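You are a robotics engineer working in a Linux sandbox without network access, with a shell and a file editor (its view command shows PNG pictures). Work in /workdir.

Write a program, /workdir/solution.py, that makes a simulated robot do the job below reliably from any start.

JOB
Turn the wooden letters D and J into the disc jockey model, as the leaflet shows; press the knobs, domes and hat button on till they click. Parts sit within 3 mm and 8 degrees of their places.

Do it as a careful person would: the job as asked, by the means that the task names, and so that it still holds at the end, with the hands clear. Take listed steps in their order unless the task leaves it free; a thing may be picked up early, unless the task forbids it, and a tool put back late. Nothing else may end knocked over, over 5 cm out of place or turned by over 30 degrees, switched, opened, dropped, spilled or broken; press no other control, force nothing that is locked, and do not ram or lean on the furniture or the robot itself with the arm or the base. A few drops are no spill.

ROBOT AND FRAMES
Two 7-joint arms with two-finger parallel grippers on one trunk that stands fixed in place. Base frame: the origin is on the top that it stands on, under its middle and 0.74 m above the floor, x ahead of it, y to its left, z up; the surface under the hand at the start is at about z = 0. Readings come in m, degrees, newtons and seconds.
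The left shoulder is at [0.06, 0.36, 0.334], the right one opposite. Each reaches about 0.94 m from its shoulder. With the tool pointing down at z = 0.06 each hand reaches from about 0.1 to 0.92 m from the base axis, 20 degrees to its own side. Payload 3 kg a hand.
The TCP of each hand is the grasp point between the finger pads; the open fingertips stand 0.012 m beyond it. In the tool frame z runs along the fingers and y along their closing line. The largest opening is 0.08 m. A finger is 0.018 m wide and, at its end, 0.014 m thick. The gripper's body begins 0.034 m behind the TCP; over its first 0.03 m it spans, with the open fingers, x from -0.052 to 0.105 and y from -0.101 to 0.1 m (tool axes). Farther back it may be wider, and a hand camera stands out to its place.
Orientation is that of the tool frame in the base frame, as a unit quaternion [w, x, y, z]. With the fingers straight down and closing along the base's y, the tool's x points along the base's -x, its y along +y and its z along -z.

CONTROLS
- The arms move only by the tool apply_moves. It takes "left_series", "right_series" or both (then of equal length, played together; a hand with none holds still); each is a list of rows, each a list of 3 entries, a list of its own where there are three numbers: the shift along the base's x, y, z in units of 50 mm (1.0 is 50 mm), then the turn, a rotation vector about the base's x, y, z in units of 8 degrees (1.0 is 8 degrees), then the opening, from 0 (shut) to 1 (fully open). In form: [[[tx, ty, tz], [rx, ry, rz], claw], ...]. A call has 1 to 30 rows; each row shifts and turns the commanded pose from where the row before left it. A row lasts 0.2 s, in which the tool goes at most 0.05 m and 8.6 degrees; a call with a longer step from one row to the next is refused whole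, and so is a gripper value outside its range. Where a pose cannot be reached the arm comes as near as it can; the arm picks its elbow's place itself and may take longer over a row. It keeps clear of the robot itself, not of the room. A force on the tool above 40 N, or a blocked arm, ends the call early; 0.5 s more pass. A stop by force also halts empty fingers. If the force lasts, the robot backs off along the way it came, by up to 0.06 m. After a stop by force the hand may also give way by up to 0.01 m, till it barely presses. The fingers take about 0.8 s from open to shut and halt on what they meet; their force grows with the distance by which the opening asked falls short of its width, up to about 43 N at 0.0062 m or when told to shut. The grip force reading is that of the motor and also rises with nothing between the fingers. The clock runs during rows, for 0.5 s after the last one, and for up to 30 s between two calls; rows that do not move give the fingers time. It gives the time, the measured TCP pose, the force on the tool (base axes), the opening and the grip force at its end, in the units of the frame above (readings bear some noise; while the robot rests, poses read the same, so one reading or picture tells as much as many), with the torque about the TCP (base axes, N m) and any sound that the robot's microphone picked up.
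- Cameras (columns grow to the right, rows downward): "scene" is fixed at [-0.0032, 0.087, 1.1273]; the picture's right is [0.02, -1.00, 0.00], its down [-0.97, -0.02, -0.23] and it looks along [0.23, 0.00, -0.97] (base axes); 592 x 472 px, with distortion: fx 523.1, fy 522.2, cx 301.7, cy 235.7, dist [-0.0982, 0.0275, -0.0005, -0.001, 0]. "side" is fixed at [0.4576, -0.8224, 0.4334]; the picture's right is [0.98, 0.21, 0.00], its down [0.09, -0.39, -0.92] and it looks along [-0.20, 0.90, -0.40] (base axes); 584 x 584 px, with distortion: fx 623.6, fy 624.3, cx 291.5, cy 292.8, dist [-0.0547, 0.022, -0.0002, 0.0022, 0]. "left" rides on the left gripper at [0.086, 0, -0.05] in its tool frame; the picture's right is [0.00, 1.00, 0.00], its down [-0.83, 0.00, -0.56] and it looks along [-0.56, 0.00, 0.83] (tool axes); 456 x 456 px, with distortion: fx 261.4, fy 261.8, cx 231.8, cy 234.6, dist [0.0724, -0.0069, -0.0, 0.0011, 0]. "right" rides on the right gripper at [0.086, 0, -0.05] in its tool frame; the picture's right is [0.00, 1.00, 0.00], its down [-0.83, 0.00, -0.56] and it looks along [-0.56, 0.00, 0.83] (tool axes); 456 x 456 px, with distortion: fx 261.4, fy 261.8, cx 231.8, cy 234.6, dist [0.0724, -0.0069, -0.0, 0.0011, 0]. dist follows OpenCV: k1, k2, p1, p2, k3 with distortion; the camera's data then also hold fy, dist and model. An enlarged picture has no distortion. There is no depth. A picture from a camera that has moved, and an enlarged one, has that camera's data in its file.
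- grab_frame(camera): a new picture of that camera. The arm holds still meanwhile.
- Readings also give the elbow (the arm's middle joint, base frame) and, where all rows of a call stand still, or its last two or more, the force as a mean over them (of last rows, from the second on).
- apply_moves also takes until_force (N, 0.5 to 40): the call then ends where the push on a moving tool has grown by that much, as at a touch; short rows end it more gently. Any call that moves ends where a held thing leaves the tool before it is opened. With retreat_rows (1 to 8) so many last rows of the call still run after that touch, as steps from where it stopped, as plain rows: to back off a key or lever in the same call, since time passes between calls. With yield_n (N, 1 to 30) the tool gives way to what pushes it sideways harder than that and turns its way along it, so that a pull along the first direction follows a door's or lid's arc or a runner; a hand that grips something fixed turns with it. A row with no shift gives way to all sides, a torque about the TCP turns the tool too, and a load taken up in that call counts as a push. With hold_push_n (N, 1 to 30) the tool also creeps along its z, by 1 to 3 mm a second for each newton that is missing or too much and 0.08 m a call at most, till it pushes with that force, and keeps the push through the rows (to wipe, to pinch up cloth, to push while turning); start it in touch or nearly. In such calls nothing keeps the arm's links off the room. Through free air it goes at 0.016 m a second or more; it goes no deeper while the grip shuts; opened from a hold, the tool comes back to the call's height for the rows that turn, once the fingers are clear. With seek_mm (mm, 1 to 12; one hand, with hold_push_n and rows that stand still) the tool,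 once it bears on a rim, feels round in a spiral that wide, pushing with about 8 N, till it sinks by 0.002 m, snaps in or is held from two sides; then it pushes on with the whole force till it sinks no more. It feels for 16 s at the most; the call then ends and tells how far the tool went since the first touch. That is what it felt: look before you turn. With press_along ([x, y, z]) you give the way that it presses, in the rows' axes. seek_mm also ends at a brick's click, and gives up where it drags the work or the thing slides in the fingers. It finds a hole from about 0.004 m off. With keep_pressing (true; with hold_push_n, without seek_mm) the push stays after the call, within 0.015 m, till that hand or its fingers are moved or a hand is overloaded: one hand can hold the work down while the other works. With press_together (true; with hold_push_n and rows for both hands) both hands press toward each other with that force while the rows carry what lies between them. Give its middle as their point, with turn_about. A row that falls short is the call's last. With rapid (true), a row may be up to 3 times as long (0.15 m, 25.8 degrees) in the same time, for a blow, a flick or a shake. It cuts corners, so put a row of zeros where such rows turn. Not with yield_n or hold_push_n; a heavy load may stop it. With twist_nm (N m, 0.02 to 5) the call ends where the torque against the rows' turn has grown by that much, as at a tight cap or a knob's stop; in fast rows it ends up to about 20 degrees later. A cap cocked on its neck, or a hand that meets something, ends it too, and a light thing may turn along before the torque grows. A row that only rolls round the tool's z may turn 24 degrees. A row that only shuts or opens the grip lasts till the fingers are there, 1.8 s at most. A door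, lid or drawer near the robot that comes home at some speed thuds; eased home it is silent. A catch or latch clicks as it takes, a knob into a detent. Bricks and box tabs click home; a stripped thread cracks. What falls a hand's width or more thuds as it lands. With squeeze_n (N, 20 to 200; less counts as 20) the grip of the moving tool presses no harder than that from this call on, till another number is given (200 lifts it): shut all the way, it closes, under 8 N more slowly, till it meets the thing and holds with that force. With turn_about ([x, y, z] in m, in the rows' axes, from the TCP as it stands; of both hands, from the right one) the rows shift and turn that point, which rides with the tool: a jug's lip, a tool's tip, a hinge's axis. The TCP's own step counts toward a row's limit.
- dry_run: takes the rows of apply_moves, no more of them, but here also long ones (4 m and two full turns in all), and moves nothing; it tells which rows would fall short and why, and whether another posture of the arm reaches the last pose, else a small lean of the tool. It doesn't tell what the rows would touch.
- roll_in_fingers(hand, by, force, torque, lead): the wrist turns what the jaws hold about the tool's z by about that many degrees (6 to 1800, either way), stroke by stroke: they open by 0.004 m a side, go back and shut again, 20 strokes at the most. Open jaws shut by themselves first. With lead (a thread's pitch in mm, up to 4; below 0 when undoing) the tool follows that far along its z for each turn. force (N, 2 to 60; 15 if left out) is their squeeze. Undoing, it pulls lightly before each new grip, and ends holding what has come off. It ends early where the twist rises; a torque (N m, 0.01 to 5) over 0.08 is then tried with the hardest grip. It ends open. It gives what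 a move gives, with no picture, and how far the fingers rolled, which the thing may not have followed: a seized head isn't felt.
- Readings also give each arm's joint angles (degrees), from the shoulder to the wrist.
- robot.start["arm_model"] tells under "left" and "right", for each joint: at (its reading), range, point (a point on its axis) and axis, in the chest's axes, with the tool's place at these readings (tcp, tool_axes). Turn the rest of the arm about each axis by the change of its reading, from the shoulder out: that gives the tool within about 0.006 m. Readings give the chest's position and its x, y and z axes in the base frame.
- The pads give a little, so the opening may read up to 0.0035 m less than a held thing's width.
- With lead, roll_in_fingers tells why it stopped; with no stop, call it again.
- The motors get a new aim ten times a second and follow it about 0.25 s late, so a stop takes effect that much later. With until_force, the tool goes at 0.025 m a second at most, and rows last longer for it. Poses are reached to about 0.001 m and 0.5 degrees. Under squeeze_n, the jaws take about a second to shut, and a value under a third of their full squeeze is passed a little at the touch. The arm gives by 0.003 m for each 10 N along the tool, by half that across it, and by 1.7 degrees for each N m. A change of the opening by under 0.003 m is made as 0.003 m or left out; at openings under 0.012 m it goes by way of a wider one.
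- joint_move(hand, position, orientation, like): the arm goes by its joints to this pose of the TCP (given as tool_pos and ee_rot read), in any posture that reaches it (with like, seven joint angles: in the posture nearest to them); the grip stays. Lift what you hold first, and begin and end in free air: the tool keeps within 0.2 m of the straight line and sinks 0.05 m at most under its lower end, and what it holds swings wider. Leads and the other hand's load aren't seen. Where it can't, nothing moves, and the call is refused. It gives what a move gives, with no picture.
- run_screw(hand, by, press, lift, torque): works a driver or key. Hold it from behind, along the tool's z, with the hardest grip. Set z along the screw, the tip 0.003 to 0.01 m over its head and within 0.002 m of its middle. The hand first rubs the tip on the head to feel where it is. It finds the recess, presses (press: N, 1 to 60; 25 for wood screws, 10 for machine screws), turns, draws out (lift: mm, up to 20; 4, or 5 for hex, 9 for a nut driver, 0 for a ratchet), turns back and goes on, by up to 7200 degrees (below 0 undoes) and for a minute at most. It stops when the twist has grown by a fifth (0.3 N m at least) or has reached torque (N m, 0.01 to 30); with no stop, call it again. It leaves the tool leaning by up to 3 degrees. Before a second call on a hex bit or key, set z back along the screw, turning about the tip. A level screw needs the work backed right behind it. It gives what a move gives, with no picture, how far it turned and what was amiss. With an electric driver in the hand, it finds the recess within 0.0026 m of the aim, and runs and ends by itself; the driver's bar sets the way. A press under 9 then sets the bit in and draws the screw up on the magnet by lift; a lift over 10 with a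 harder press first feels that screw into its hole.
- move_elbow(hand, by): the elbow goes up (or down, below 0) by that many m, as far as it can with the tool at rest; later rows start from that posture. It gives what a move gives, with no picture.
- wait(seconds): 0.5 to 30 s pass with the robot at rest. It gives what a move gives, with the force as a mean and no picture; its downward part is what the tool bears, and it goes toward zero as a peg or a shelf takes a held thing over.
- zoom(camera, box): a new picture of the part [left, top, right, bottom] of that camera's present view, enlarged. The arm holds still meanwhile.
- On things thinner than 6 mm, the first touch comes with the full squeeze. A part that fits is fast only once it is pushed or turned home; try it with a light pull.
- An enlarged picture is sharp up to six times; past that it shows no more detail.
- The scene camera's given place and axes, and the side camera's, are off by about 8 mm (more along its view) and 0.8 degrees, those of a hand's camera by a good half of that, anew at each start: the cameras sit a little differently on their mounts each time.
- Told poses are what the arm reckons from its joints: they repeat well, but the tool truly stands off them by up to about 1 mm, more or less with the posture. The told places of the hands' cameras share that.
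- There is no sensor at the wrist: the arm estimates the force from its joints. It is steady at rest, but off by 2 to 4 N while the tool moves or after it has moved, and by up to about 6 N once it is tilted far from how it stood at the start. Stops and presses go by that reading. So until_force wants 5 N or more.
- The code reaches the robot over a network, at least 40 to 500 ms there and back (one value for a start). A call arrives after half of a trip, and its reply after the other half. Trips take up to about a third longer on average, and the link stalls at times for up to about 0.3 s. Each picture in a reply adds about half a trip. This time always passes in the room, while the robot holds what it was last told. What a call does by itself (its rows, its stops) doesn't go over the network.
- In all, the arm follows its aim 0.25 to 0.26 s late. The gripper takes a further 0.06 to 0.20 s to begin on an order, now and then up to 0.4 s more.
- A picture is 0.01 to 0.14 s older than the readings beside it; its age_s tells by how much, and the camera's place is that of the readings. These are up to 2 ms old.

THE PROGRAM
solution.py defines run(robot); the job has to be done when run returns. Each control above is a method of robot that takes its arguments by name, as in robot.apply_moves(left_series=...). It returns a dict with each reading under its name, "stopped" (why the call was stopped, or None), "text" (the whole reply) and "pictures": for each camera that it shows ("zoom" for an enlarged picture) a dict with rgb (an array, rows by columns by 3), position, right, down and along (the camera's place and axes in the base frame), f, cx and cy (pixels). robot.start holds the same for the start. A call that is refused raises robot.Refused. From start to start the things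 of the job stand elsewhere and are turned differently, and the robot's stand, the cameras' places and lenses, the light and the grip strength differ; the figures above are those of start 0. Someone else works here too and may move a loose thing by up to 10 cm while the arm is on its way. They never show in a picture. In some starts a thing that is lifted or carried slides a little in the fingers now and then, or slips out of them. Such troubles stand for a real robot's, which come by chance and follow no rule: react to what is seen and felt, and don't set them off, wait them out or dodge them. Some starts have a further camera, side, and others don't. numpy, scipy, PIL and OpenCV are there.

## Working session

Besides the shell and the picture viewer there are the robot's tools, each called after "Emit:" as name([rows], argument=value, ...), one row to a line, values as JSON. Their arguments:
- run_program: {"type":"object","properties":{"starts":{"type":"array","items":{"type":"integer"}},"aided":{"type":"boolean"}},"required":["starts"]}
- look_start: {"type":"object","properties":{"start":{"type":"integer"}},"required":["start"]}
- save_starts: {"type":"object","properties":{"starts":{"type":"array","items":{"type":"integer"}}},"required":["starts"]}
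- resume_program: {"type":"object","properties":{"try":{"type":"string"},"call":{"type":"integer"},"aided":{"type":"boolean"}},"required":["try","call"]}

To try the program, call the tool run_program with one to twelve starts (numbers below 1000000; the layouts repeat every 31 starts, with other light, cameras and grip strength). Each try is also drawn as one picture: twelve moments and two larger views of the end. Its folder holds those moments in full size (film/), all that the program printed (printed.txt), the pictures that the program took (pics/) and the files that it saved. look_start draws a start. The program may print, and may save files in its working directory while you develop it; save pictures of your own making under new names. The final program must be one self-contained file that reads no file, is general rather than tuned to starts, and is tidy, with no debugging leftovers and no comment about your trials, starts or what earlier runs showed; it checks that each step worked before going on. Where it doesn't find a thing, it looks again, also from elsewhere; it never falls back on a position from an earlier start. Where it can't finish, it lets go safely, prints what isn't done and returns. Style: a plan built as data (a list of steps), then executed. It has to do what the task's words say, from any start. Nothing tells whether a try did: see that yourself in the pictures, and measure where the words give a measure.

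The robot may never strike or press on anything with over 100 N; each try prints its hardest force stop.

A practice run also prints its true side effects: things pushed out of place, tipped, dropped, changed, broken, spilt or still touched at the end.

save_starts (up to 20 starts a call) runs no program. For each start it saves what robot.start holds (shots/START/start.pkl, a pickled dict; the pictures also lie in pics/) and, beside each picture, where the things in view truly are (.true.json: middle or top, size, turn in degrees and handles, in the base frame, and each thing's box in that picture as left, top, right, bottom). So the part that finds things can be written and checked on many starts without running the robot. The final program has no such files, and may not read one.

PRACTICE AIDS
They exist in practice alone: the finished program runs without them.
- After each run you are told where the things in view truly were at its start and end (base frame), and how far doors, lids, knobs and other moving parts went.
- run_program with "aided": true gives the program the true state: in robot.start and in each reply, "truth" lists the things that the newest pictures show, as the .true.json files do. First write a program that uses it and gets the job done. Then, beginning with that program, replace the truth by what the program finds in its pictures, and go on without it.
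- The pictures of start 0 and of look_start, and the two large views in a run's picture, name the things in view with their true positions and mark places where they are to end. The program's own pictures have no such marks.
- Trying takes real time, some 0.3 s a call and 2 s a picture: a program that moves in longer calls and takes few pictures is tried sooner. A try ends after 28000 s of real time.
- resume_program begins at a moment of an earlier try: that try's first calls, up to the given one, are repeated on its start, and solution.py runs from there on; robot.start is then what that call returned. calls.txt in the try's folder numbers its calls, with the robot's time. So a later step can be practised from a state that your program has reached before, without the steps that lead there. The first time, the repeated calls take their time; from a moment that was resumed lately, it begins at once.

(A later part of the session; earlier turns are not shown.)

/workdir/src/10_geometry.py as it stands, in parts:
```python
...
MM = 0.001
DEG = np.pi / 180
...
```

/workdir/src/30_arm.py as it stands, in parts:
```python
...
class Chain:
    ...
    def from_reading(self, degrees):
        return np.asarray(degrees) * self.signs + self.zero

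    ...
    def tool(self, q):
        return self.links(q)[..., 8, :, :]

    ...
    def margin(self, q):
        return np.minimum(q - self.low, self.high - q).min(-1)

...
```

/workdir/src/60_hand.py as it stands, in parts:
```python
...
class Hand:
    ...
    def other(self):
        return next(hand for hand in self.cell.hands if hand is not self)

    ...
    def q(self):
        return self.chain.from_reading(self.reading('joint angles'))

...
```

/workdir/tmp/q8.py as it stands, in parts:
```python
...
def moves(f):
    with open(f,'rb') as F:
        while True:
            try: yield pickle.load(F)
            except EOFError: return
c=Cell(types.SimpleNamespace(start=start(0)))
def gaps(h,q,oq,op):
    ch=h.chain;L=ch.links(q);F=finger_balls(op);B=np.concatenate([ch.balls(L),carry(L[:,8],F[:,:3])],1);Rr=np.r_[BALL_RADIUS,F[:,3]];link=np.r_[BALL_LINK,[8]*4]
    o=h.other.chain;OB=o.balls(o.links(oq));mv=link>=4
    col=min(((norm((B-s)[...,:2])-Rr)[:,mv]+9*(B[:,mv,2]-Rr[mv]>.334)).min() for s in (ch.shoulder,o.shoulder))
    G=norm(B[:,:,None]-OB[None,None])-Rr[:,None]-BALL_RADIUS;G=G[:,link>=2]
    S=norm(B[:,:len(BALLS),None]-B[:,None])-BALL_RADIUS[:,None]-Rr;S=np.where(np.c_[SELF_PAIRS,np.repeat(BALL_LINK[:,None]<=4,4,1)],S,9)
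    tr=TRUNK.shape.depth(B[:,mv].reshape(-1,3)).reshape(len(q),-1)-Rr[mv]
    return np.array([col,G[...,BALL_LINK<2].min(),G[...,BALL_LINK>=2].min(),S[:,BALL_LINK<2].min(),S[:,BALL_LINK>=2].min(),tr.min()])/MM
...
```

```bash
cd /workdir && awk '/^\[1598/{p=1} p' runs/036_start35/log.txt | grep -vE "refused|verify (left|right|front|rear)" | cut -c1-250 | awk '/== reaching arm/{p=1} p' | head -75; cat > tmp/k2.py <<'EOF'
import sys;sys.path.insert(0,'/workdir/tmp')
from q8 import *
last=None
for m in moves('/workdir/runs/036_start35/moves.pkl'):
    if 1100<m['t']<1240:
        h=c.hands[m['hand']=='right'];q=h.chain.from_reading(m['like']);q0=m['before'][h.side];oq=m['before'][h.other.side];op=m['opening'][h.side]
        k=(m['ok'],round(m['t']))
        if k!=last or np.random.rand()<.05: print(m['ok'],'%.0f'%m['t'],h.side,q0.round(2),gaps(h,q0[None],oq,op).round(),'m%.0f'%(h.chain.margin(q0)/DEG),'->',q.round(2),gaps(h,q[None],oq,op).round(),'m%.0f'%(h.chain.margin(q)/DEG),(np.array(m['position'])/MM).round(),(h.chain.tool(q0)[:3,3]/MM).round())
        last=k
print(c.hands[1].chain.low,c.hands[1].chain.high)
EOF
python tmp/k2.py
```

```text
[1900|2941| 605|937] == reaching arm 16
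[1900|2943| 607|937] take REACHIN(340,215,12.3)y-1 right cost 3.49 w 12 lean 30 30 
[1910|2950| 607|941]    watch [0.09 0.01 0.29] mm [-0.1  0.1  0.3] deg share 0.98 last 0.98 of 123 sd [0.3  0.64 0.51]
[1914|2953| 607|943]    watch [ 0.01 -0.07  0.22] mm [0.1 0.2 0.3] deg share 0.98 last 0.99 of 110 sd [0.22 0.43 0.29]
[1917|2955| 607|945]    watch [-0.05  0.04  0.14] mm [0.2 0.2 0.3] deg share 0.97 last 0.94 of 41 sd [0.18 0.36 0.21]
[1918|2956| 607|946]    miss [-0.95 -0.02  0.03] mm [0.1 0.2 0.2] deg width 10.0 force 35 [-2.3 -1.5 -1.5]
[1922|2961| 607|949]    load [-0.1  -0.07 -0.19] mm [ 0.1 -0.2  0.1] deg firm 0.99 slid 0.97 got 0.99 of 14
[1927|2969| 607|953]    load [-0.41 -0.15 -0.18] mm [ 0.1 -0.4  0.1] deg firm 0.96 slid 0.98 got 0.96 of 14
[1927|2970| 607|953]    watch [-0.66 -0.22 -0.07] mm [ 0.  -0.  -0.2] deg share 0.84 last 0.84 of 276 sd [0.67 0.34 0.75]
[1933|2997| 608|955]    load [ 1.41 -0.12  1.45] mm [0.1 2.4 0. ] deg firm 0.89 slid 0.93 got 0.89 of 14
[1933|2997| 608|955]    watch [-0.23 -0.31  0.72] mm [ 0.1 -0.  -0.2] deg share 0.62 last 0.18 of 120 sd [0.58 0.25 0.43]
[1933|2997| 608|955] TROUBLE reaching arm Setback('the model is not where it was') 
[1933|2997| 608|955] == reaching arm 17
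[1936|3010| 608|956] review [ 0.31  -0.112  0.   ]
[1950|3032| 609|962]    model [ 0.27 -0.05  0.03] mm [-0. -0. -0.] deg share 0.87 of 7108
[1960|3047| 610|966]    verify hat button [-0.78 -0.1   0.19] mm [-0.3 -0.1 -0.6] deg views 2 share 0.93 of 163 colour 1.00 rival 0.00
[1960|3048| 611|966]    verify raised arm [-0.38 -0.51  0.41] mm [-4.2 -0.3 -1.3] deg views 2 share 0.94 of 221 colour 0.91 rival 0.10
[1965|3056| 612|969]    load [ 1.73 -0.22  1.78] mm [ 0.2  2.9 -0. ] deg firm 0.83 slid 0.87 got 0.83 of 14
[1965|3056| 612|969]    watch [-1.02  0.2  -0.17] mm [-0.  -0.  -0.6] deg share 0.89 last 0.89 of 267 sd [0.66 0.34 0.72]
[1971|3076| 612|971]    load [ 1.41 -0.14  1.48] mm [0.1 2.2 0.1] deg firm 0.79 slid 0.85 got 0.79 of 14
[1971|3076| 612|971]    watch [-0.93  0.06  0.  ] mm [-0.  -0.  -0.6] deg share 0.90 last 0.94 of 118 sd [0.4  0.23 0.31]
[1973|3090| 612|973]    load [ 1.25 -0.1   1.34] mm [0.  2.  0.1] deg firm 0.83 slid 0.50 got 0.83 of 14
[1973|3090| 612|973]    watch [-0.97 -0.02  0.19] mm [ 0.  -0.1 -0.6] deg share 0.91 last 0.96 of 103 sd [0.33 0.18 0.22]
[1976|3112| 612|975]    push 9 False [ 0.18  0.03 -3.76] mm [-0.  -0.  -0.3] deg [0.5 0.9 0.1] ['head pan, tilt: [-3.2, 64.9]']
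[1982|3127| 613|980]    verify reaching arm [ 0.5   1.79 -0.39] mm [ 0.1  1.1 -2.8] deg views 1 share 0.40 of 96 colour 0.24 rival 3220475.67
[1992|3136| 613|986]    verify reaching arm [ 0.54  2.02 -0.86] mm [ 0.2 -1.5 -4.5] deg views 2 share 0.28 of 211 colour 0.40 rival -10073707.53
[2001|3144| 615|990]    verify reaching arm [ 1.63  2.16 -0.56] mm [ 0.4 -0.6 -4.6] deg views 4 share 0.26 of 437 colour 0.35 rival -12232832.56
[2001|3144| 615|990] TROUBLE reaching arm Setback('the part does not sit as it should') 
[2001|3144| 615|990] == reaching arm 18
[2001|3144| 615|990] review [ 0.399 -0.114  0.   ]
[2016|3158| 616|998]    model [0.55 0.39 0.08] mm [-0.   0.   0.6] deg share 0.83 of 6419
[2026|3166| 617|1002]    verify hat button [-0.07 -0.2  -0.23] mm [-0.5 -0.3 -0.3] deg views 2 share 0.94 of 159 colour 1.00 rival 0.00
[2026|3166| 618|1002]    verify raised arm [ 0.31 -1.06 -0.02] mm [-4.5  0.  -0.9] deg views 1 share 0.99 of 121 colour 0.91 rival 0.15
[2039|3178| 620|1009] review table ['REACHING_ARM']
[2084|3224| 623|1054]    model [ 0.15  0.26 -0.02] mm [ 0.  -0.1  0. ] deg share 0.80 of 14571
[2084|3225| 624|1054]    verify hat button [-0.37 -0.18 -0.17] mm [-0.2  0.   0.2] deg views 5 share 0.95 of 351 colour 1.00 rival 0.00
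[2084|3226| 625|1054]    verify raised arm [-0.04 -0.79  0.33] mm [-4.4  0.4 -1.4] deg views 3 share 0.90 of 268 colour 0.93 rival 0.10
[2084|3233| 632|1054]    examine REACHIN(413,-592,20.9)y163^87 views 3 share 0.60 colour 0.48 rival 0.92
[2106|3251| 635|1058]    examine REACHIN(405,-602,35.0)y-51^77 views 5 share 0.47 colour 0.40 rival 0.68
[2106|3252| 636|1058]    examine REACHIN(303,-100,22.0)y-43^103 views 2 share 0.88 colour 0.95 rival 1.00
[2122|3267| 639|1064]    examine REACHIN(299,-98,24.6)y-27^179 views 4 share 0.93 colour 0.89 rival 0.64
[2122|3279| 652|1064] TROUBLE reaching arm Setback('there is no way to take the part') 
[2122|3279| 652|1064] == reaching arm 23
[2122|3279| 652|1064] review [ 0.327 -0.163  0.   ]
[2149|3300| 653|1070]    model [-0.15 -0.22 -0.3 ] mm [-0.  -0.   0.1] deg share 0.82 of 6321
[2159|3309| 654|1074]    verify hat button [-0.16 -0.04  0.35] mm [-0.2 -0.6 -0.2] deg views 1 share 0.89 of 81 colour 0.99 rival 0.00
[2159|3310| 654|1074]    verify raised arm [ 0.17 -0.68  0.43] mm [-3.6 -0.7 -1.1] deg views 1 share 0.92 of 43 colour 1.00 rival 0.00
[2159|3311| 656|1074] TROUBLE reaching arm Setback('there is no way to take the part') 
[2159|3311| 656|1074] review [0.246 0.086 0.   ]
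[2181|3329| 657|1082]    model [ 0.01  0.05 -0.1 ] mm [ 0.   0.  -0.4] deg share 0.80 of 4534
[2194|3340| 658|1088]    verify hat button [-0.08 -0.18  1.18] mm [-0.1 -0.3  0.2] deg views 1 share 0.92 of 50 colour 1.00 rival 0.00
[2194|3340| 658|1088]    verify raised arm [ 0.26 -0.58 -0.01] mm [-3.5  0.1 -0.5] deg views 2 share 0.88 of 223 colour 0.86 rival 0.14
[2216|3362| 662|1102]    model [-0.05 -0.31  0.12] mm [ 0.  -0.   0.3] deg share 0.83 of 9404
[2216|3363| 662|1102]    verify hat button [-0.33 -0.06  0.17] mm [-0.5  0.1 -0.1] deg views 3 share 0.96 of 233 colour 1.00 rival 0.00
[2216|3363| 663|1102]    verify raised arm [-0.06 -0.61  0.38] mm [-4.5  0.1 -1.2] deg views 3 share 0.94 of 321 colour 0.94 rival 0.19
[2256|3396| 666|1119] END ['reaching arm'] rss 318
True 1126 right [ 0.63 -0.24  0.06 -2.76 -0.32  1.79  1.16] [199. 328. 423. 132. 100. 141.] m16 -> [-0.71 -0.33 -0.23 -2.99 -1.27  3.16  0.74] [ 91. 471. 472.  52.  38. 317.] m3 [ 345. -579.  192.] [ 275. -261.  190.]
True 1129 right [-0.73 -0.32 -0.21 -2.99 -1.28  3.16  0.74] [ 91. 472. 471.  52.  37. 317.] m3 -> [-1.96  0.23  0.63 -2.85 -2.38  3.62  0.34] [ 96. 537. 564.  37.  52. 373.] m6 [ 240. -474.  117.] [ 345. -578.  191.]
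False 1141 right [-1.89  0.13  0.65 -2.89 -2.28  3.67  0.33] [100. 535. 548.  43.  43. 358.] m3 -> [-0.88 -0.44  0.79 -2.81 -1.01  2.86  0.82] [176. 454. 370. 148.  45. 252.] m13 [ 479. -429.  234.] [ 256. -459.  134.]
False 1141 right [-1.89  0.13  0.65 -2.89 -2.28  3.67  0.33] [100. 535. 548.  43.  43. 358.] m3 -> [-1.18 -0.31  0.77 -2.83 -1.32  3.07  0.65] [139. 499. 431. 124.  33. 305.] m12 [ 442. -494.  189.] [ 256. -459.  134.]
False 1141 right [-1.89  0.13  0.65 -2.89 -2.28  3.67  0.33] [100. 535. 548.  43.  43. 358.] m3 -> [-1.05 -0.23  0.41 -2.89 -1.42  3.17  0.29] [118. 492. 476.  91.  41. 339.] m8 [ 397. -517.  168.] [ 256. -459.  134.]
False 1141 right [-1.89  0.13  0.65 -2.89 -2.28  3.67  0.33] [100. 535. 548.  43.  43. 358.] m3 -> [-1.16 -0.28  0.75 -2.83 -1.36  3.09  0.68] [137. 500. 441. 120.  34. 305.] m12 [ 439. -484.  180.] [ 256. -459.  134.]
False 1141 right [-1.89  0.13  0.65 -2.89 -2.28  3.67  0.33] [100. 535. 548.  43.  43. 358.] m3 -> [-0.88 -0.44  0.79 -2.81 -1.01  2.86  0.82] [176. 454. 370. 148.  45. 252.] m13 [ 479. -429.  234.] [ 256. -459.  134.]
False 1141 right [-1.89  0.13  0.65 -2.89 -2.28  3.67  0.33] [100. 535. 548.  43.  43. 358.] m3 -> [-1.05 -0.23  0.41 -2.89 -1.42  3.17  0.29] [118. 492. 476.  91.  41. 339.] m8 [ 397. -517.  168.] [ 256. -459.  134.]
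False 1141 right [-1.89  0.13  0.65 -2.89 -2.28  3.67  0.33] [100. 535. 548.  43.  43. 358.] m3 -> [-1.05 -0.23  0.41 -2.89 -1.42  3.17  0.29] [118. 492. 476.  91.  41. 339.] m8 [ 397. -517.  168.] [ 256. -459.  134.]
False 1141 right [-1.89  0.13  0.65 -2.89 -2.28  3.67  0.33] [100. 535. 548.  43.  43. 358.] m3 -> [-0.88 -0.44  0.79 -2.81 -1.01  2.86  0.82] [176. 454. 370. 148.  45. 252.] m13 [ 479. -429.  234.] [ 256. -459.  134.]
False 1141 right [-1.89  0.13  0.65 -2.89 -2.28  3.67  0.33] [100. 535. 548.  43.  43. 358.] m3 -> [-1.18 -0.31  0.77 -2.83 -1.32  3.07  0.65] [139. 499. 431. 124.  33. 305.] m12 [ 442. -494.  189.] [ 256. -459.  134.]
False 1141 right [-1.89  0.13  0.65 -2.89 -2.28  3.67  0.33] [100. 535. 548.  43.  43. 358.] m3 -> [-0.92 -0.48  0.82 -2.81 -0.96  2.85  0.77] [180. 440. 358. 154.  47. 238.] m13 [ 481. -440.  245.] [ 256. -459.  134.]
False 1141 right [-1.89  0.13  0.65 -2.89 -2.28  3.67  0.33] [100. 535. 548.  43.  43. 358.] m3 -> [-1.05 -0.23  0.41 -2.89 -1.42  3.17  0.29] [118. 492. 476.  91.  41. 339.] m8 [ 397. -517.  168.] [ 256. -459.  134.]
False 1141 right [-1.89  0.13  0.65 -2.89 -2.28  3.67  0.33] [100. 535. 548.  43.  43. 358.] m3 -> [-1.05 -0.23  0.41 -2.89 -1.42  3.17  0.29] [118. 492. 476.  91.  41. 339.] m8 [ 397. -517.  168.] [ 256. -459.  134.]
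True 1199 right [-1.89  0.13  0.65 -2.89 -2.28  3.67  0.33] [100. 535. 548.  43.  43. 358.] m3 -> [-0.74  0.1   1.01 -2.61 -1.58  3.67 -0.23] [205. 385. 461. 182.  85. 202.] m3 [405. -70. 237.] [ 256. -459.  134.]
False 1199 right [-0.74  0.09  1.01 -2.61 -1.57  3.67 -0.24] [205. 385. 461. 181.  84. 202.] m3 -> [ 0.04  0.35  0.7  -2.2  -0.94  3.   -1.27] [365. 321. 292. 295. 165. 218.] m41 [492. 101. 228.] [405. -70. 237.]
False 1199 right [-0.74  0.09  1.01 -2.61 -1.57  3.67 -0.24] [205. 385. 461. 181.  84. 202.] m3 -> [-0.36  0.3   0.95 -2.35 -1.29  3.22 -0.82] [286. 339. 334. 255. 150. 218.] m29 [472.  45. 244.] [405. -70. 237.]
True 1223 right [-0.74  0.09  1.01 -2.61 -1.57  3.67 -0.24] [205. 385. 461. 181.  84. 202.] m3 -> [-0.59 -0.37  0.72 -2.61 -0.62  2.94 -0.3 ] [394. 466. 386. 234. 120. 245.] m25 [ 569. -290.  327.] [405. -70. 237.]
True 1225 right [-0.6  -0.37  0.72 -2.61 -0.62  2.94 -0.29] [394. 466. 386. 233. 120. 244.] m24 -> [-0.45 -0.83  0.42 -2.6   0.34  2.21 -0.36] [9039.  448.  343.  233.  121.  191.] m25 [ 456. -349.  434.] [ 569. -290.  327.]
True 1230 right [-0.44 -0.83  0.42 -2.6   0.34  2.21 -0.36] [9037.  449.  345.  232.  120.  193.] m25 -> [ 1.72  0.21 -1.25 -2.14  0.77  1.33 -3.41] [384. 317. 344. 235. 125. 248.] m14 [340. -45. 300.] [ 456. -348.  434.]
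True 1233 right [ 1.63  0.17 -1.14 -2.15  0.75  1.36 -3.39] [385. 318. 348. 236. 129. 248.] m15 -> [ 1.74  1.26 -1.19 -1.17  0.98  1.28 -3.43] [141.  32. 103. 352. 120.  92.] m12 [338. 217. 133.] [341. -45. 300.]
[-2.862 -1.728 -2.862 -3.037 -2.862  0.017 -3.648] [ 2.862  1.728  2.862 -0.105  2.862  3.718  2.077]
```

```bash
cd /workdir && grep -n -A22 -B4 "TROUBLE shirt" runs/036_start46/log.txt | cut -c1-200 | head -60; grep -A28 "TROUBLE finding" runs/036_start46/log.txt | cut -c1-200 | head -50
```

```text
380-[1299|1759| 219|689]    miss [ 0.04 -0.47  1.35] mm [ 0.1  0.1 -0.2] deg width 71.3 force 40 [-3.8 -0.9  1.3]
381-[1302|1769| 219|692]    load [ 0.01 -0.06 -0.23] mm [ 0.1  0.  -0.1] deg firm 0.83 slid 0.83 got 0.83 of 401
382-[1304|1774| 219|695]    load [-0.02 -0.05 -0.15] mm [ 0.1  0.1 -0.1] deg firm 0.81 slid 0.82 got 0.81 of 402
383-[1304|1774| 219|695]    watch [-0.47 -0.51  0.04] mm [ 0.  0. -0.] deg share 0.37 last 0.37 of 446 sd [0.5  0.57 0.81]
384:[1304|1774| 219|695] TROUBLE shirt Setback('the model is not where it was') 
385-[1304|1774| 219|695] == shirt 2
386-[1304|1774| 219|695] review [0.379 0.231 0.   ]
387-[1311|1785| 220|699]    refused joint_move it found no way there; nothing moved
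388-[1311|1786| 220|699]    refused joint_move it found no way there; nothing moved
389-[1320|1797| 221|705]    model [-0.09 -0.31 -0.26] mm [-0.   0.   0.1] deg share 0.78 of 4840
390-[1320|1798| 221|705]    verify trousers [1.5  0.33 0.37] mm [ 1.2 -3.6 -0. ] deg views 3 share 0.25 of 718 colour 0.11 rival 0.00
391-[1326|1809| 222|709]    verify trousers [-0.54 -0.24 -0.02] mm [ 0.1 -0.6 -0.8] deg views 5 share 0.21 of 1344 colour 0.14 rival 0.00
392-[1326|1811| 222|709]    refused joint_move it found no way there; nothing moved
393-[1337|1825| 222|715]    refused joint_move it found no way there; nothing moved
394-[1346|1837| 223|721]    verify trousers [ 1.29 -1.11  1.15] mm [-0.7 -2.9  0.7] deg views 7 share 0.21 of 1913 colour 0.15 rival 0.00
395-[1346|1837| 223|721]    verify front knob [0.2  0.61 0.36] mm [ 1.1 -0.4  0.3] deg views 3 share 0.94 of 244 colour 0.78 rival 0.00
396-[1346|1837| 223|721]    verify rear knob [-0.08  0.33  0.2 ] mm [ 0.7  0.9 -0.3] deg views 3 share 0.93 of 231 colour 0.83 rival 0.00
397-[1346|1838| 223|721]    verify right record [ 0.16 -0.13 -0.57] mm [0.6 0.8 0.1] deg views 2 share 0.88 of 391 colour 0.80 rival 0.00
398-[1346|1838| 223|721]    verify left record [-0.04 -0.05 -0.44] mm [0.4 0.4 0.2] deg views 3 share 0.89 of 565 colour 0.72 rival 0.00
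399-[1346|1840| 225|721]    examine TROUSER(398,166,29.9)y-25^90 views 3 share 0.91 colour 0.87 rival 0.37
400-[1346|1840| 226|721] review table ['REACHING_ARM']
401-[1389|1907| 227|763]    model [ 0.02 -0.05  0.34] mm [-0.  0. -0.] deg share 0.85 of 8066
402-[1389|1908| 228|763]    verify front knob [-0.25  0.66  0.62] mm [0.8 1.7 0.3] deg views 5 share 0.93 of 398 colour 0.75 rival 0.00
403-[1389|1908| 228|763]    verify rear knob [0.12 0.37 0.68] mm [ 0.4  0.7 -0.4] deg views 4 share 0.94 of 352 colour 0.76 rival 0.00
404-[1389|1909| 229|763]    verify right record [ 0.22  0.21 -0.3 ] mm [ 0.5 -1.6 -0.9] deg views 5 share 0.83 of 900 colour 0.70 rival 0.00
405-[1389|1909| 229|763]    verify left record [ 0.03 -0.05 -0.88] mm [ 0.  -1.1  0.2] deg views 5 share 0.82 of 916 colour 0.85 rival 0.00
406-[1389|1922| 236|763]    examine REACHIN(406,-297,19.9)y73^75 views 2 share 0.65 colour 0.43 rival 0.93
[ 211| 367|  61|103] TROUBLE finding the things IndexError('index 560 is out of bounds for axis 1 with size 500') Traceback (most recent call last):
  File "solution.py", line 3070, in attempt
    clear_up(cell)
    ~~~~~~~~^^^^^^
  File "solution.py", line 3022, in clear_up
    prepare(cell)
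    ~~~~~~~^^^^^^
  File "solution.py", line 3012, in prepare
    cell.identify(views, cell.table_middle, TABLE[1] / 2)
    ~~~~~~~~~~~~~^^^^^^^^^^^^^^^^^^^^^^^^^^^^^^^^^^^^^^^^
  File "solution.py", line 2305, in identify
    while any(map(blob.may_be, self.missing())) and (body := self.examine(blob, views, keen)):
                                                             ~~~~~~~~~~~~^^^^^^^^^^^^^^^^^^^
  File "solution.py", line 2282, in examine
    findings = search(kinds, blob, sights, self.near(blob.centre), self.rng)
  File "solution.py", line 1456, in search
    outlines = [outline for outline in (Outline(sight, blob) for sight in sights) if outline.border is not None]
                                       ^^^^^^^^^^^^^^^^^^^^^^^^^^^^^^^^^^^^^^^^^^
  File "solution.py", line 1456, in <genexpr>
    outlines = [outline for outline in (Outline(sight, blob) for sight in sights) if outline.border is not None]
                                        ~~~~~~~^^^^^^^^^^^^^
  File "solution.py", line 1337, in __init__
    touched = lumps[self.cells(pixels)]
              ~~~~~^^^^^^^^^^^^^^^^^^^^
IndexError: index 560 is out of bounds for axis 1 with size 500

[ 211| 367|  61|103] review [0.534 0.698 0.   ]
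[ 228| 382|  62|110] review table ['SPEAKER']
[ 269| 424|  63|152]    model [ 0.14  0.81 -0.09] mm [ 0. -0. -0.] deg share 0.82 of 3731
```

```bash
cd /workdir && for f in runs/03[036]*/log.txt; do grep -A2 "push 9 False" $f | sed "s|^|${f:5:12} |" | cut -c1-180; done | grep -v 036_start45 | head -50; echo; grep -h TROUBLE runs/036*/log.txt | grep -v 036_start45 | sed -E 's/^\[[^]]*\] //' | sort | uniq -c | sort -rn | cut -c1-150 | head -40
```

```text
030_start31/ [1162|1866| 266|646]    push 9 False [ 0.09  0.3  -3.58] mm [-0.3  0.3  0. ] deg [-0.2 -1.3  1.5] []
030_start31/ [1167|1881| 266|651]    verify reaching arm [0.25 0.58 1.11] mm [ 4.1 -2.5 -0.1] deg views 1 share 0.84 of 106 colour 0.98 rival 0.03
030_start31/ [1167|1881| 266|651] == raised arm 0
030_start32/ [ 220| 304|  67|129]    push 9 False [ 0.18 -0.58 -0.3 ] mm [-0.  -0.1 -0.4] deg [1.9 0.8 8.9] []
030_start32/ [ 226| 310|  67|134]    verify left desk leg [ 0.16 -0.15 -0.25] mm [-0.6 -0.3  0.3] deg views 1 share 0.92 of 159 colour 0.85 rival 0.00
030_start32/ [ 226| 310|  67|134] == right desk leg 0
030_start32/ --
030_start32/ [ 744|1194| 175|476]    push 9 False [-0.04 -0.03 -2.24] mm [-0.4 -0.3  0.2] deg [-2.4  2.9  4.3] []
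030_start32/ [ 749|1207| 176|481]    verify reaching arm [ 0.74 -0.59  0.81] mm [-0.3 -4.3  0.1] deg views 1 share 0.98 of 111 colour 1.00 rival 0.05
030_start32/ [ 749|1207| 176|481] == raised arm 0
030_start32/ --
030_start32/ [ 882|1447| 208|550]    push 9 False [ 0.16 -1.03 -1.42] mm [ 0.4  0.1 -0. ] deg [2.3 0.4 8. ] []
030_start32/ [ 887|1459| 208|555]    verify raised arm [-0.09  0.82  0.75] mm [ 4.7 -0.   0.8] deg views 1 share 0.97 of 128 colour 0.94 rival 0.26
030_start32/ [ 887|1459| 208|555] == J head 0
030_start32/ --
030_start32/ [ 988|1762| 326|608]    push 9 False [ 0.76  0.05 -0.11] mm [-0.3  0.2  0. ] deg [-1.  -0.1  6.7] []
030_start32/ [ 993|1777| 327|613]    verify D hat [0.38 0.34 0.3 ] mm [0.3 0.1 0.2] deg views 1 share 0.97 of 160 colour 0.93 rival 0.00
030_start32/ [ 993|1777| 327|613] == headphones 0
030_start37/ [ 249| 344|  66|126]    push 9 False [ 0.82 -0.53 -0.34] mm [ 0.1 -0.1  0.1] deg [-0.9  0.2  8.7] []
030_start37/ [ 256| 350|  66|131]    verify left desk leg [0.11 0.25 1.19] mm [-0.2 -0.2  0.9] deg views 1 share 0.93 of 148 colour 0.84 rival 0.00
030_start37/ [ 256| 350|  66|131] == right desk leg 0
030_start37/ --
030_start37/ [ 759|1136| 126|447]    push 9 False [ 0.14  0.21 -3.22] mm [-0.2  0.1 -0.1] deg [ 0.8 -0.6  3.7] []
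030_start37/ [ 765|1151| 127|452]    verify reaching arm [-0.5   1.04  1.04] mm [1.6 4.4 0. ] deg views 1 share 0.77 of 126 colour 0.99 rival 0.00
030_start37/ [ 765|1151| 127|452] == raised arm 0
030_start37/ --
030_start37/ [ 846|1268| 138|493]    push 9 False [ 0.02  0.72 -0.45] mm [-0.  0. -0.] deg [-0.5 -1.9  8.4] []
030_start37/ [ 852|1284| 138|498]    verify raised arm [-0.72 -0.46  0.81] mm [-4.3  1.4  0.4] deg views 1 share 0.85 of 90 colour 0.98 rival 0.07
030_start37/ [ 852|1284| 138|498] == J head 0
030_start42/ [ 243| 365|  67|143]    push 9 False [ 0.56 -0.01 -0.26] mm [-0.1  0.  -0.2] deg [1.8 1.8 6.8] []
030_start42/ [ 249| 371|  67|148]    verify right desk leg [0.1  0.3  0.81] mm [-0.  -0.2 -0.5] deg views 1 share 0.96 of 148 colour 0.81 rival 0.00
030_start42/ [ 249| 371|  67|148] == desk top 0
030_start42/ --
030_start42/ [ 812|1266| 160|502]    push 9 False [-0.39 -0.55 -1.44] mm [ 0.2 -0.3 -0.4] deg [ 0.9 -1.5  8.5] ['stops so far: 1, the hardest at 40 N']
030_start42/ [ 817|1281| 160|507]    verify raised arm [-0.04  1.05  0.62] mm [ 4.4 -0.5 -0. ] deg views 1 share 0.90 of 127 colour 0.90 rival 0.12
030_start42/ [ 817|1281| 160|507] == J head 0
030_start42/ --
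030_start42/ [ 903|1455| 172|564]    push 9 False [ 0.6  -0.41  0.13] mm [ 0.1 -0.  -0.2] deg [1.3 1.3 6.3] ['stops so far: 1, the hardest at 40 N']
030_start42/ [ 908|1468| 172|569]    verify D hat [ 0.1  -0.17  0.06] mm [ 0.  -0.  -0.3] deg views 1 share 0.98 of 169 colour 0.83 rival 0.00
030_start42/ [ 908|1468| 172|569] == headphones 0
030_start57/ [1777|3251| 678|857]    push 9 False [-0.12  0.68 -0.32] mm [ 0.3 -0.  -0.1] deg [0.5 3.7 8.2] ['heard: snap']
030_start57/ [1783|3274| 678|862]    verify hat button [ 0.3   0.47 -0.06] mm [ 0.2 -0.8  0.5] deg views 1 share 0.96 of 84 colour 1.00 rival 0.00
030_start57/ [1783|3274| 678|862] == left speaker 0
033_start36/ [1044|1573| 182|623]    push 9 False [1.44 1.13 0.16] mm [-0.1  0.1 -0.2] deg [-0.7 -0.1  9.4] ['heard: snap']
033_start36/ [1049|1590| 183|628]    verify hat button [-0.17 -0.05  0.6 ] mm [ 0.5 -0.6  1. ] deg views 1 share 0.94 of 80 colour 1.00 rival 0.00
033_start36/ [1049|1590| 183|628] == left speaker 0
033_start43/ [1188|1986| 407|587]    push 9 False [ 0.61 -0.27 -0.79] mm [0.4 0.1 0.1] deg [-3.5 -2.4  7. ] ['head pan, tilt: [12.7, 62.7]']
033_start43/ [1193|1998| 407|592]    verify raised arm [0.19 0.85 0.72] mm [4.4 0.5 0.6] deg views 1 share 0.95 of 128 colour 0.95 rival 0.25
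033_start43/ [1193|1998| 407|592] == J head 0
033_start43/ --

     15 TROUBLE reaching arm NoWay('the right arm finds no way there') 
     13 TROUBLE right speaker Setback('the model is not where it was') 
     11 TROUBLE right desk leg Setback('the left hand met something') 
      9 TROUBLE right desk leg Setback('the right hand met something') 
      8 TROUBLE left desk leg Setback('the left hand met something') 
      6 TROUBLE left desk leg Setback('the right hand met something') 
      4 TROUBLE J head Setback('there is no way to take the part') 
      3 TROUBLE trousers Setback('the left hand met something') 
      3 TROUBLE right speaker Setback('a part has slipped out of the right hand') 
      3 TROUBLE D hat Setback('there is no way to take the part') 
      2 TROUBLE trousers Setback('the part does not sit as it should') 
      2 TROUBLE shirt Setback('the left hand met something') 
      2 TROUBLE right record NoWay('the left arm finds no way there') 
      2 TROUBLE reaching arm Setback('there is no way to take the part') 
      2 TROUBLE reaching arm Setback('the part does not sit as it should') 
      2 TROUBLE reaching arm Setback('the model is not where it was') 
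      2 TROUBLE reaching arm Setback('a part has slipped out of the left hand') 
      2 TROUBLE left speaker Setback('the model is not where it was') 
      2 TROUBLE headphones Setback('a part has slipped out of the right hand') 
      2 TROUBLE front knob Setback('the model is not where it was') 
      2 TROUBLE desk top NoWay('the left arm finds no way there') 
      1 TROUBLE trousers Setback('the part does not go home') 
      1 TROUBLE shirt Setback('the model is not where it was') 
      1 TROUBLE shirt Setback('the left arm was stopped on its way: stopped (left hand): the force on the tool passed its limit at 40 N (the readings 
      1 TROUBLE shirt NoWay('the left arm finds no way there') 
      1 TROUBLE right speaker Setback('a part has slipped out of the left hand') 
      1 TROUBLE right record Setback('the part does not go home') 
      1 TROUBLE right record Setback('a part has slipped out of the left hand') 
      1 TROUBLE right dome Setback('a part has slipped out of the left hand') 
      1 TROUBLE right dome NoWay('the part or the model has shifted') 
      1 TROUBLE rear knob Setback('a part has slipped out of the right hand') 
      1 TROUBLE reaching arm Setback('the right hand met something') 
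      1 TROUBLE reaching arm Setback('the part is not where it was') 
      1 TROUBLE reaching arm Setback('the left hand met something') 
      1 TROUBLE reaching arm NoWay('the part or the model has shifted') 
      1 TROUBLE raised arm NoWay('the right arm finds no way there') 
      1 TROUBLE mixer NoWay('the left arm finds no way there') 
      1 TROUBLE left dome Setback('the model is not where it was') 
      1 TROUBLE left desk leg Setback('a part has slipped out of the left hand') 
      1 TROUBLE left desk leg IndexError('index 609 is out of bounds for axis 1 with size 500') Traceback (most recent call last):
```

```bash
cd /workdir && awk '/== trousers 0/{p=1} p' runs/036_start46/log.txt | grep -vE "verify (left|right|front|rear)" | cut -c1-260 | head -62; sed -n 1,60p src/58_search.py
```

```text
[ 976|1339| 167|515] == trousers 0
[ 976|1344| 169|515] take TROUSER(186,103,28.2)y-118 left cost 1.04 w 38 lean 15 15 
[ 992|1355| 169|523]    watch [0.29 0.07 0.52] mm [ 0.   0.1 -0.2] deg share 1.00 last 1.00 of 276 sd [0.32 0.31 0.38]
[ 996|1357| 169|525]    watch [0.2  0.13 0.55] mm [ 0.   0.1 -0.2] deg share 0.99 last 0.98 of 278 sd [0.22 0.22 0.26]
[ 999|1359| 169|527]    watch [0.13 0.09 0.56] mm [ 0.   0.1 -0.2] deg share 0.99 last 0.99 of 246 sd [0.18 0.18 0.2 ]
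[1001|1361| 169|528]    miss [0.15 0.3  0.56] mm [-0.3  0.1 -0.1] deg width 38.0 force 40 [-1.6 -0.4 -0.8]
[1005|1366| 169|531]    load [0.3  0.21 0.01] mm [-0.3  0.1  0. ] deg firm 0.98 slid 0.99 got 0.98 of 248
[1009|1372| 169|535]    load [0.27 0.16 0.03] mm [-0.2  0.1  0. ] deg firm 0.98 slid 0.99 got 0.98 of 245
[1009|1372| 169|535]    watch [-0.11 -0.32 -0.2 ] mm [-0.   0.   0.1] deg share 0.84 last 0.84 of 263 sd [0.44 0.48 0.71]
[1014|1378| 170|537]    load [ 0.33  0.17 -0.  ] mm [-0.2  0.1  0. ] deg firm 0.98 slid 0.99 got 0.98 of 248
[1014|1378| 170|537]    watch [-0.03 -0.48 -0.22] mm [-0.1  0.1  0.2] deg share 0.84 last 0.94 of 28 sd [0.35 0.3  0.57]
[1016|1380| 170|539]    load [0.35 0.18 0.01] mm [-0.2  0.1  0. ] deg firm 0.99 slid 0.99 got 0.99 of 246
[1016|1380| 170|539]    watch [-0.08 -0.46 -0.1 ] mm [-0.1  0.2  0.2] deg share 0.84 last 0.00 of 0 sd [0.35 0.3  0.57]
[1019|1387| 170|541]    push 9 True [-0.24 -0.14  1.45] mm [-0.  -0.1 -0.2] deg [-3.  -0.5  0.7] []
[1024|1392| 170|545]    verify trousers [-0.36 -0.08  1.76] mm [-0.   0.1  0.1] deg views 1 share 0.94 of 275 colour 0.80 rival 0.00
[1024|1392| 170|545] == shirt 0
[1024|1397| 173|545] take SHIRT(229,-42,29.4)y170 left cost 0.85 w 72 lean 15 15 
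[1032|1403| 173|549]    watch [ 0.29 -0.07  0.2 ] mm [-0.1 -0.  -0.2] deg share 0.95 last 0.95 of 382 sd [0.3  0.32 0.4 ]
[1036|1405| 174|551]    watch [ 0.36 -0.06  0.32] mm [-0.1 -0.  -0.2] deg share 0.95 last 0.94 of 394 sd [0.22 0.23 0.26]
[1039|1407| 174|553]    watch [ 0.42 -0.07  0.37] mm [-0.1 -0.  -0.2] deg share 0.95 last 0.97 of 349 sd [0.18 0.18 0.2 ]
[1041|1409| 174|554]    miss [ 0.14  0.32 -0.45] mm [0.  0.2 0.1] deg width 71.1 force 40 [-0.6 -1.3  0.2]
[1045|1413| 174|557]    load [ 0.06 -0.02 -0.11] mm [-0.   0.   0.1] deg firm 0.93 slid 0.94 got 0.93 of 340
[1048|1418| 174|560]    load [ 0.   -0.03 -0.13] mm [-0.  -0.2  0.1] deg firm 0.94 slid 0.94 got 0.94 of 333
[1048|1418| 174|560]    watch [-0.03 -0.51  0.72] mm [-0.   0.1 -0. ] deg share 0.91 last 0.91 of 486 sd [0.41 0.33 0.6 ]
[1051|1421| 174|562]    load [ 0.03 -0.01 -0.11] mm [-0.  -0.1  0.1] deg firm 0.93 slid 0.93 got 0.93 of 332
[1051|1421| 174|562]    watch [-0.07 -0.28  1.  ] mm [-0.1  0.2 -0. ] deg share 0.93 last 0.94 of 362 sd [0.29 0.23 0.43]
[1053|1424| 174|564]    load [ 0.07 -0.05 -0.1 ] mm [-0.  -0.1  0.1] deg firm 0.95 slid 0.94 got 0.95 of 335
[1053|1424| 174|564]    watch [-0.24 -0.27  1.27] mm [ 0.   0.1 -0. ] deg share 0.91 last 0.95 of 268 sd [0.24 0.19 0.34]
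[1056|1431| 174|566]    push 9 True [-0.06 -0.08  0.51] mm [-0.1 -0.1 -0.1] deg [-2.3 -1.   1. ] []
[1061|1437| 175|570]    verify shirt [ 0.55 -0.03  0.46] mm [-0.1 -0.3 -0.1] deg views 1 share 0.93 of 388 colour 0.79 rival 0.00
[1061|1437| 175|570] == reaching arm 0
[1061|1442| 179|570] take REACHIN(240,-129,12.3)y-48 left cost 2.48 w 10 lean 0 0 
[1071|1449| 180|574]    watch [0.3  0.13 0.06] mm [ 0.  -0.3 -0.5] deg share 0.98 last 0.98 of 136 sd [0.36 0.31 0.51]
[1075|1451| 180|576]    watch [0.25 0.09 0.21] mm [ 0.1 -0.3 -0.5] deg share 0.99 last 0.99 of 130 sd [0.25 0.22 0.32]
[1078|1454| 180|578]    watch [0.32 0.05 0.23] mm [ 0.1 -0.2 -0.5] deg share 0.99 last 1.00 of 114 sd [0.2  0.18 0.23]
[1080|1456| 180|579]    miss [ 0.72  0.29 -0.75] mm [ 0.1  0.1 -0.1] deg width 9.0 force 40 [-0.7 -0.4  0.4]
[1084|1462| 180|582]    load [0.54 0.44 0.25] mm [ 1.  -0.   2.1] deg firm 1.00 slid 1.00 got 1.00 of 102
[1088|1468| 180|585]    load [0.6  0.46 0.24] mm [0.5 0.1 1.7] deg firm 1.00 slid 0.99 got 1.00 of 101
[1088|1468| 180|585]    watch [ 0.92 -0.13  0.07] mm [-0.1  0.   0.1] deg share 0.93 last 0.93 of 374 sd [0.35 0.32 0.44]
[1090|1471| 180|587]    load [0.58 0.44 0.22] mm [0.5 0.  1.8] deg firm 0.98 slid 0.98 got 0.98 of 102
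[1090|1471| 180|587]    watch [0.84 0.05 0.23] mm [-0.2  0.   0.2] deg share 0.92 last 0.92 of 350 sd [0.25 0.22 0.29]
[1092|1474| 181|589]    load [0.61 0.39 0.22] mm [ 0.9 -0.1  1.9] deg firm 0.99 slid 1.00 got 0.99 of 102
[1092|1474| 181|589]    watch [0.81 0.05 0.29] mm [-0.2  0.   0.2] deg share 0.93 last 0.96 of 215 sd [0.2  0.18 0.23]
[1095|1479| 181|591]    push 9 True [ 0.74 -0.34  8.51] mm [-0.4 -0.1  0.2] deg [-1.1 -0.7  0.4] []
[1097|1485| 181|592]    push 18 True [-0.1   0.1   6.81] mm [-0.  -0.1  0.1] deg [-1.5 -0.1  0.8] []
[1113|1546| 181|593]    stopped left stopped in row 3 (left hand): it sank and bears again, or is held from two sides; the commanded pose is now the measured one [0.361 0.274 0.096] [-1.3 -0.2  3.4] [-0.83 -0.11  0.57 -3.03 -0.15  3.    3.63]
[1113|1546| 181|593]    seek [-0.28  6.35 -6.54] mm [-4.7 -3.   2.7] deg ['the left tool went since the first touch: [-0.001, 0.0061, -0.0059]']
[1119|1554| 181|597]    verify reaching arm [ 0.72  1.19 -1.37] mm [ 0.6 -0.5  2.1] deg views 1 share 0.45 of 130 colour 0.91 rival -2.44
[1128|1562| 182|601]    verify reaching arm [ 0.15  1.37 -1.64] mm [-0.2  0.1  3.3] deg views 3 share 0.52 of 361 colour 0.84 rival -0.11
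[1136|1569| 183|605]    verify reaching arm [-0.13  0.06 -0.84] mm [-1.4  0.   0.8] deg views 5 share 0.47 of 610 colour 0.80 rival -0.42
[1136|1569| 183|605] TROUBLE reaching arm Setback('the part does not sit as it should') 
[1136|1569| 183|605] == reaching arm 1
[1136|1569| 183|605] review [0.4   0.273 0.   ]
[1153|1582| 184|611]    model [-0.71  0.18 -0.51] mm [-0.  -0.  -0.4] deg share 0.73 of 5216
[1153|1582| 184|611]    verify shirt [ 0.97  0.61 -0.03] mm [-0.3  1.4 -0.1] deg views 3 share 0.45 of 1204 colour 0.55 rival 0.00
[1161|1590| 185|615]    verify shirt [0.97 1.82 1.64] mm [-0.3 -0.2 -0.4] deg views 5 share 0.45 of 1825 colour 0.56 rival 0.00
[1170|1599| 186|619]    verify shirt [0.84 1.43 1.19] mm [-0.2 -0.  -0.4] deg views 7 share 0.43 of 2526 colour 0.56 rival 0.00
[1170|1599| 186|619]    verify trousers [ 0.2  -0.7  -0.12] mm [-0.3 -0.2 -0.2] deg views 3 share 0.55 of 942 colour 0.52 rival 0.00
[1182|1608| 187|623]    verify trousers [ 0.13 -0.62  0.16] mm [-0.2 -0.2 -0.6] deg views 5 share 0.57 of 1532 colour 0.55 rival 0.00
[1193|1617| 188|627]    verify trousers [ 0.1  -0.52  0.23] mm [-0.2 -0.1 -0.6] deg views 7 share 0.58 of 2115 colour 0.55 rival 0.00
[1193|1625| 190|627]    examine SHIRT(378,236,92.1)y-94^15 views 3 share 0.84 colour 0.72 rival 0.45
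[1193|1625| 191|627] review table ['REACHING_ARM']


def spread_out(points, count):
    """Indices of points that lie as far apart as may be."""
    chosen, distance = [0], norm(points - points[0])
    for _ in range(min(count, len(points)) - 1):
        chosen.append(distance.argmax())
        distance = np.minimum(distance, norm(points - points[chosen[-1]]))
    return np.array(chosen)


class Outline:
    """A blob's paint in one view: samples of its border, and for each pixel the way to where the paint may be."""

    def __init__(self, sight, blob):
        self.view = view = sight.view
        pixels, depth = view.project(blob.points)
        self.scale = view.focal[0] * MM / max(depth.mean(), 0.03)
        self.step = max(1.0, 0.6 * self.scale)
        self.origin = pixels.min(0) - 40 * self.scale
        shape = np.minimum((pixels.max(0) + 40 * self.scale - self.origin) / self.step, 500).astype(int)
        grid = self.origin + self.step * np.stack(np.indices(shape), -1)
        labels = sight.labels_at(view.eye + view.rays(grid.reshape(-1, 2)) * depth.mean()).reshape(shape)
        lumps = ndimage.label(ndimage.binary_opening(labels == blob.colour))[0]
        touched = lumps[self.cells(pixels)]
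        own = np.isin(lumps, touched[touched > 0])
        border = grid[own & ~ndimage.binary_erosion(own)]
        self.border = border[spread_out(border, 36)] if len(border) > 12 else None
        self.border_terms = None if self.border is None else np.float32(np.c_[-2 * self.border, np.ones(len(self.border))])
        barred = (labels == WOOD) | ((labels == BACKDROP) & (blob.colour < WHITE))
        nearest = ndimage.distance_transform_edt(barred, return_distances=False, return_indices=True)
        self.pull = np.moveaxis(nearest - np.indices(shape), 0, -1) * self.step
        self.shape = shape

    def cells(self, pixels):
        return tuple(np.moveaxis(np.round((pixels - self.origin) / self.step).astype(int), -1, 0))

    def misses(self, points):
        """For sets of model points: those that should move in the picture, and by how many pixels."""
        pixels = self.view.project(points)[0]
        outside = self.pull[self.cells(np.clip(pixels[:, :40], self.origin, self.origin + (self.shape - 1) * self.step))]
        nearest = np.argmin(self.border_terms @ np.float32([*np.moveaxis(pixels, -1, 0), dot(pixels, pixels)]).swapaxes(0, 1), -1)
        uncovered = self.border - np.take_along_axis(pixels, nearest[..., None], 1)
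        return (np.concatenate([points[:, :40], np.take_along_axis(points, nearest[..., None], 1)], 1),
                np.concatenate([outside, uncovered], 1))


def guess_poses(kind, blob, outlines, count, rng):
    """Unlike poses in which a kind's paint fills the outlines, the likeliest first."""
    points, _, colours = kind.shape.skin
    paint = points[colours == blob.colour]
    paint, hull = paint[spread_out(paint, 120)], points[spread_out(points, 30)]
    ups = [up for up in itertools.product((0, 1, -1), repeat=3) if 0 < np.abs(up).sum() < 3]
    rots = np.concatenate([turn(2, np.arange(12) * 30 * DEG) @ rot_onto(up, UP) for up in ups])
    places = np.vstack([np.tile(blob.centre, (len(rots), 1)), rng.choice(blob.points, len(rots))])
    rots = np.concatenate([rots, rots])
    poses = frame(rots, places - rots @ paint.mean(0))
    for width, keep in ((12, 432), (8, 300), (6, 200), (4, 150), (3, 120), (3, 100), (2, 80), (2, 80), (2, 80)):
        centres, cloud = carry(poses, paint.mean(0)), carry(poses, paint)
        square = np.diag([1 / (20 * MM)] * 3 + [1 / (25 * DEG)] * 3) ** 2 * 4
```

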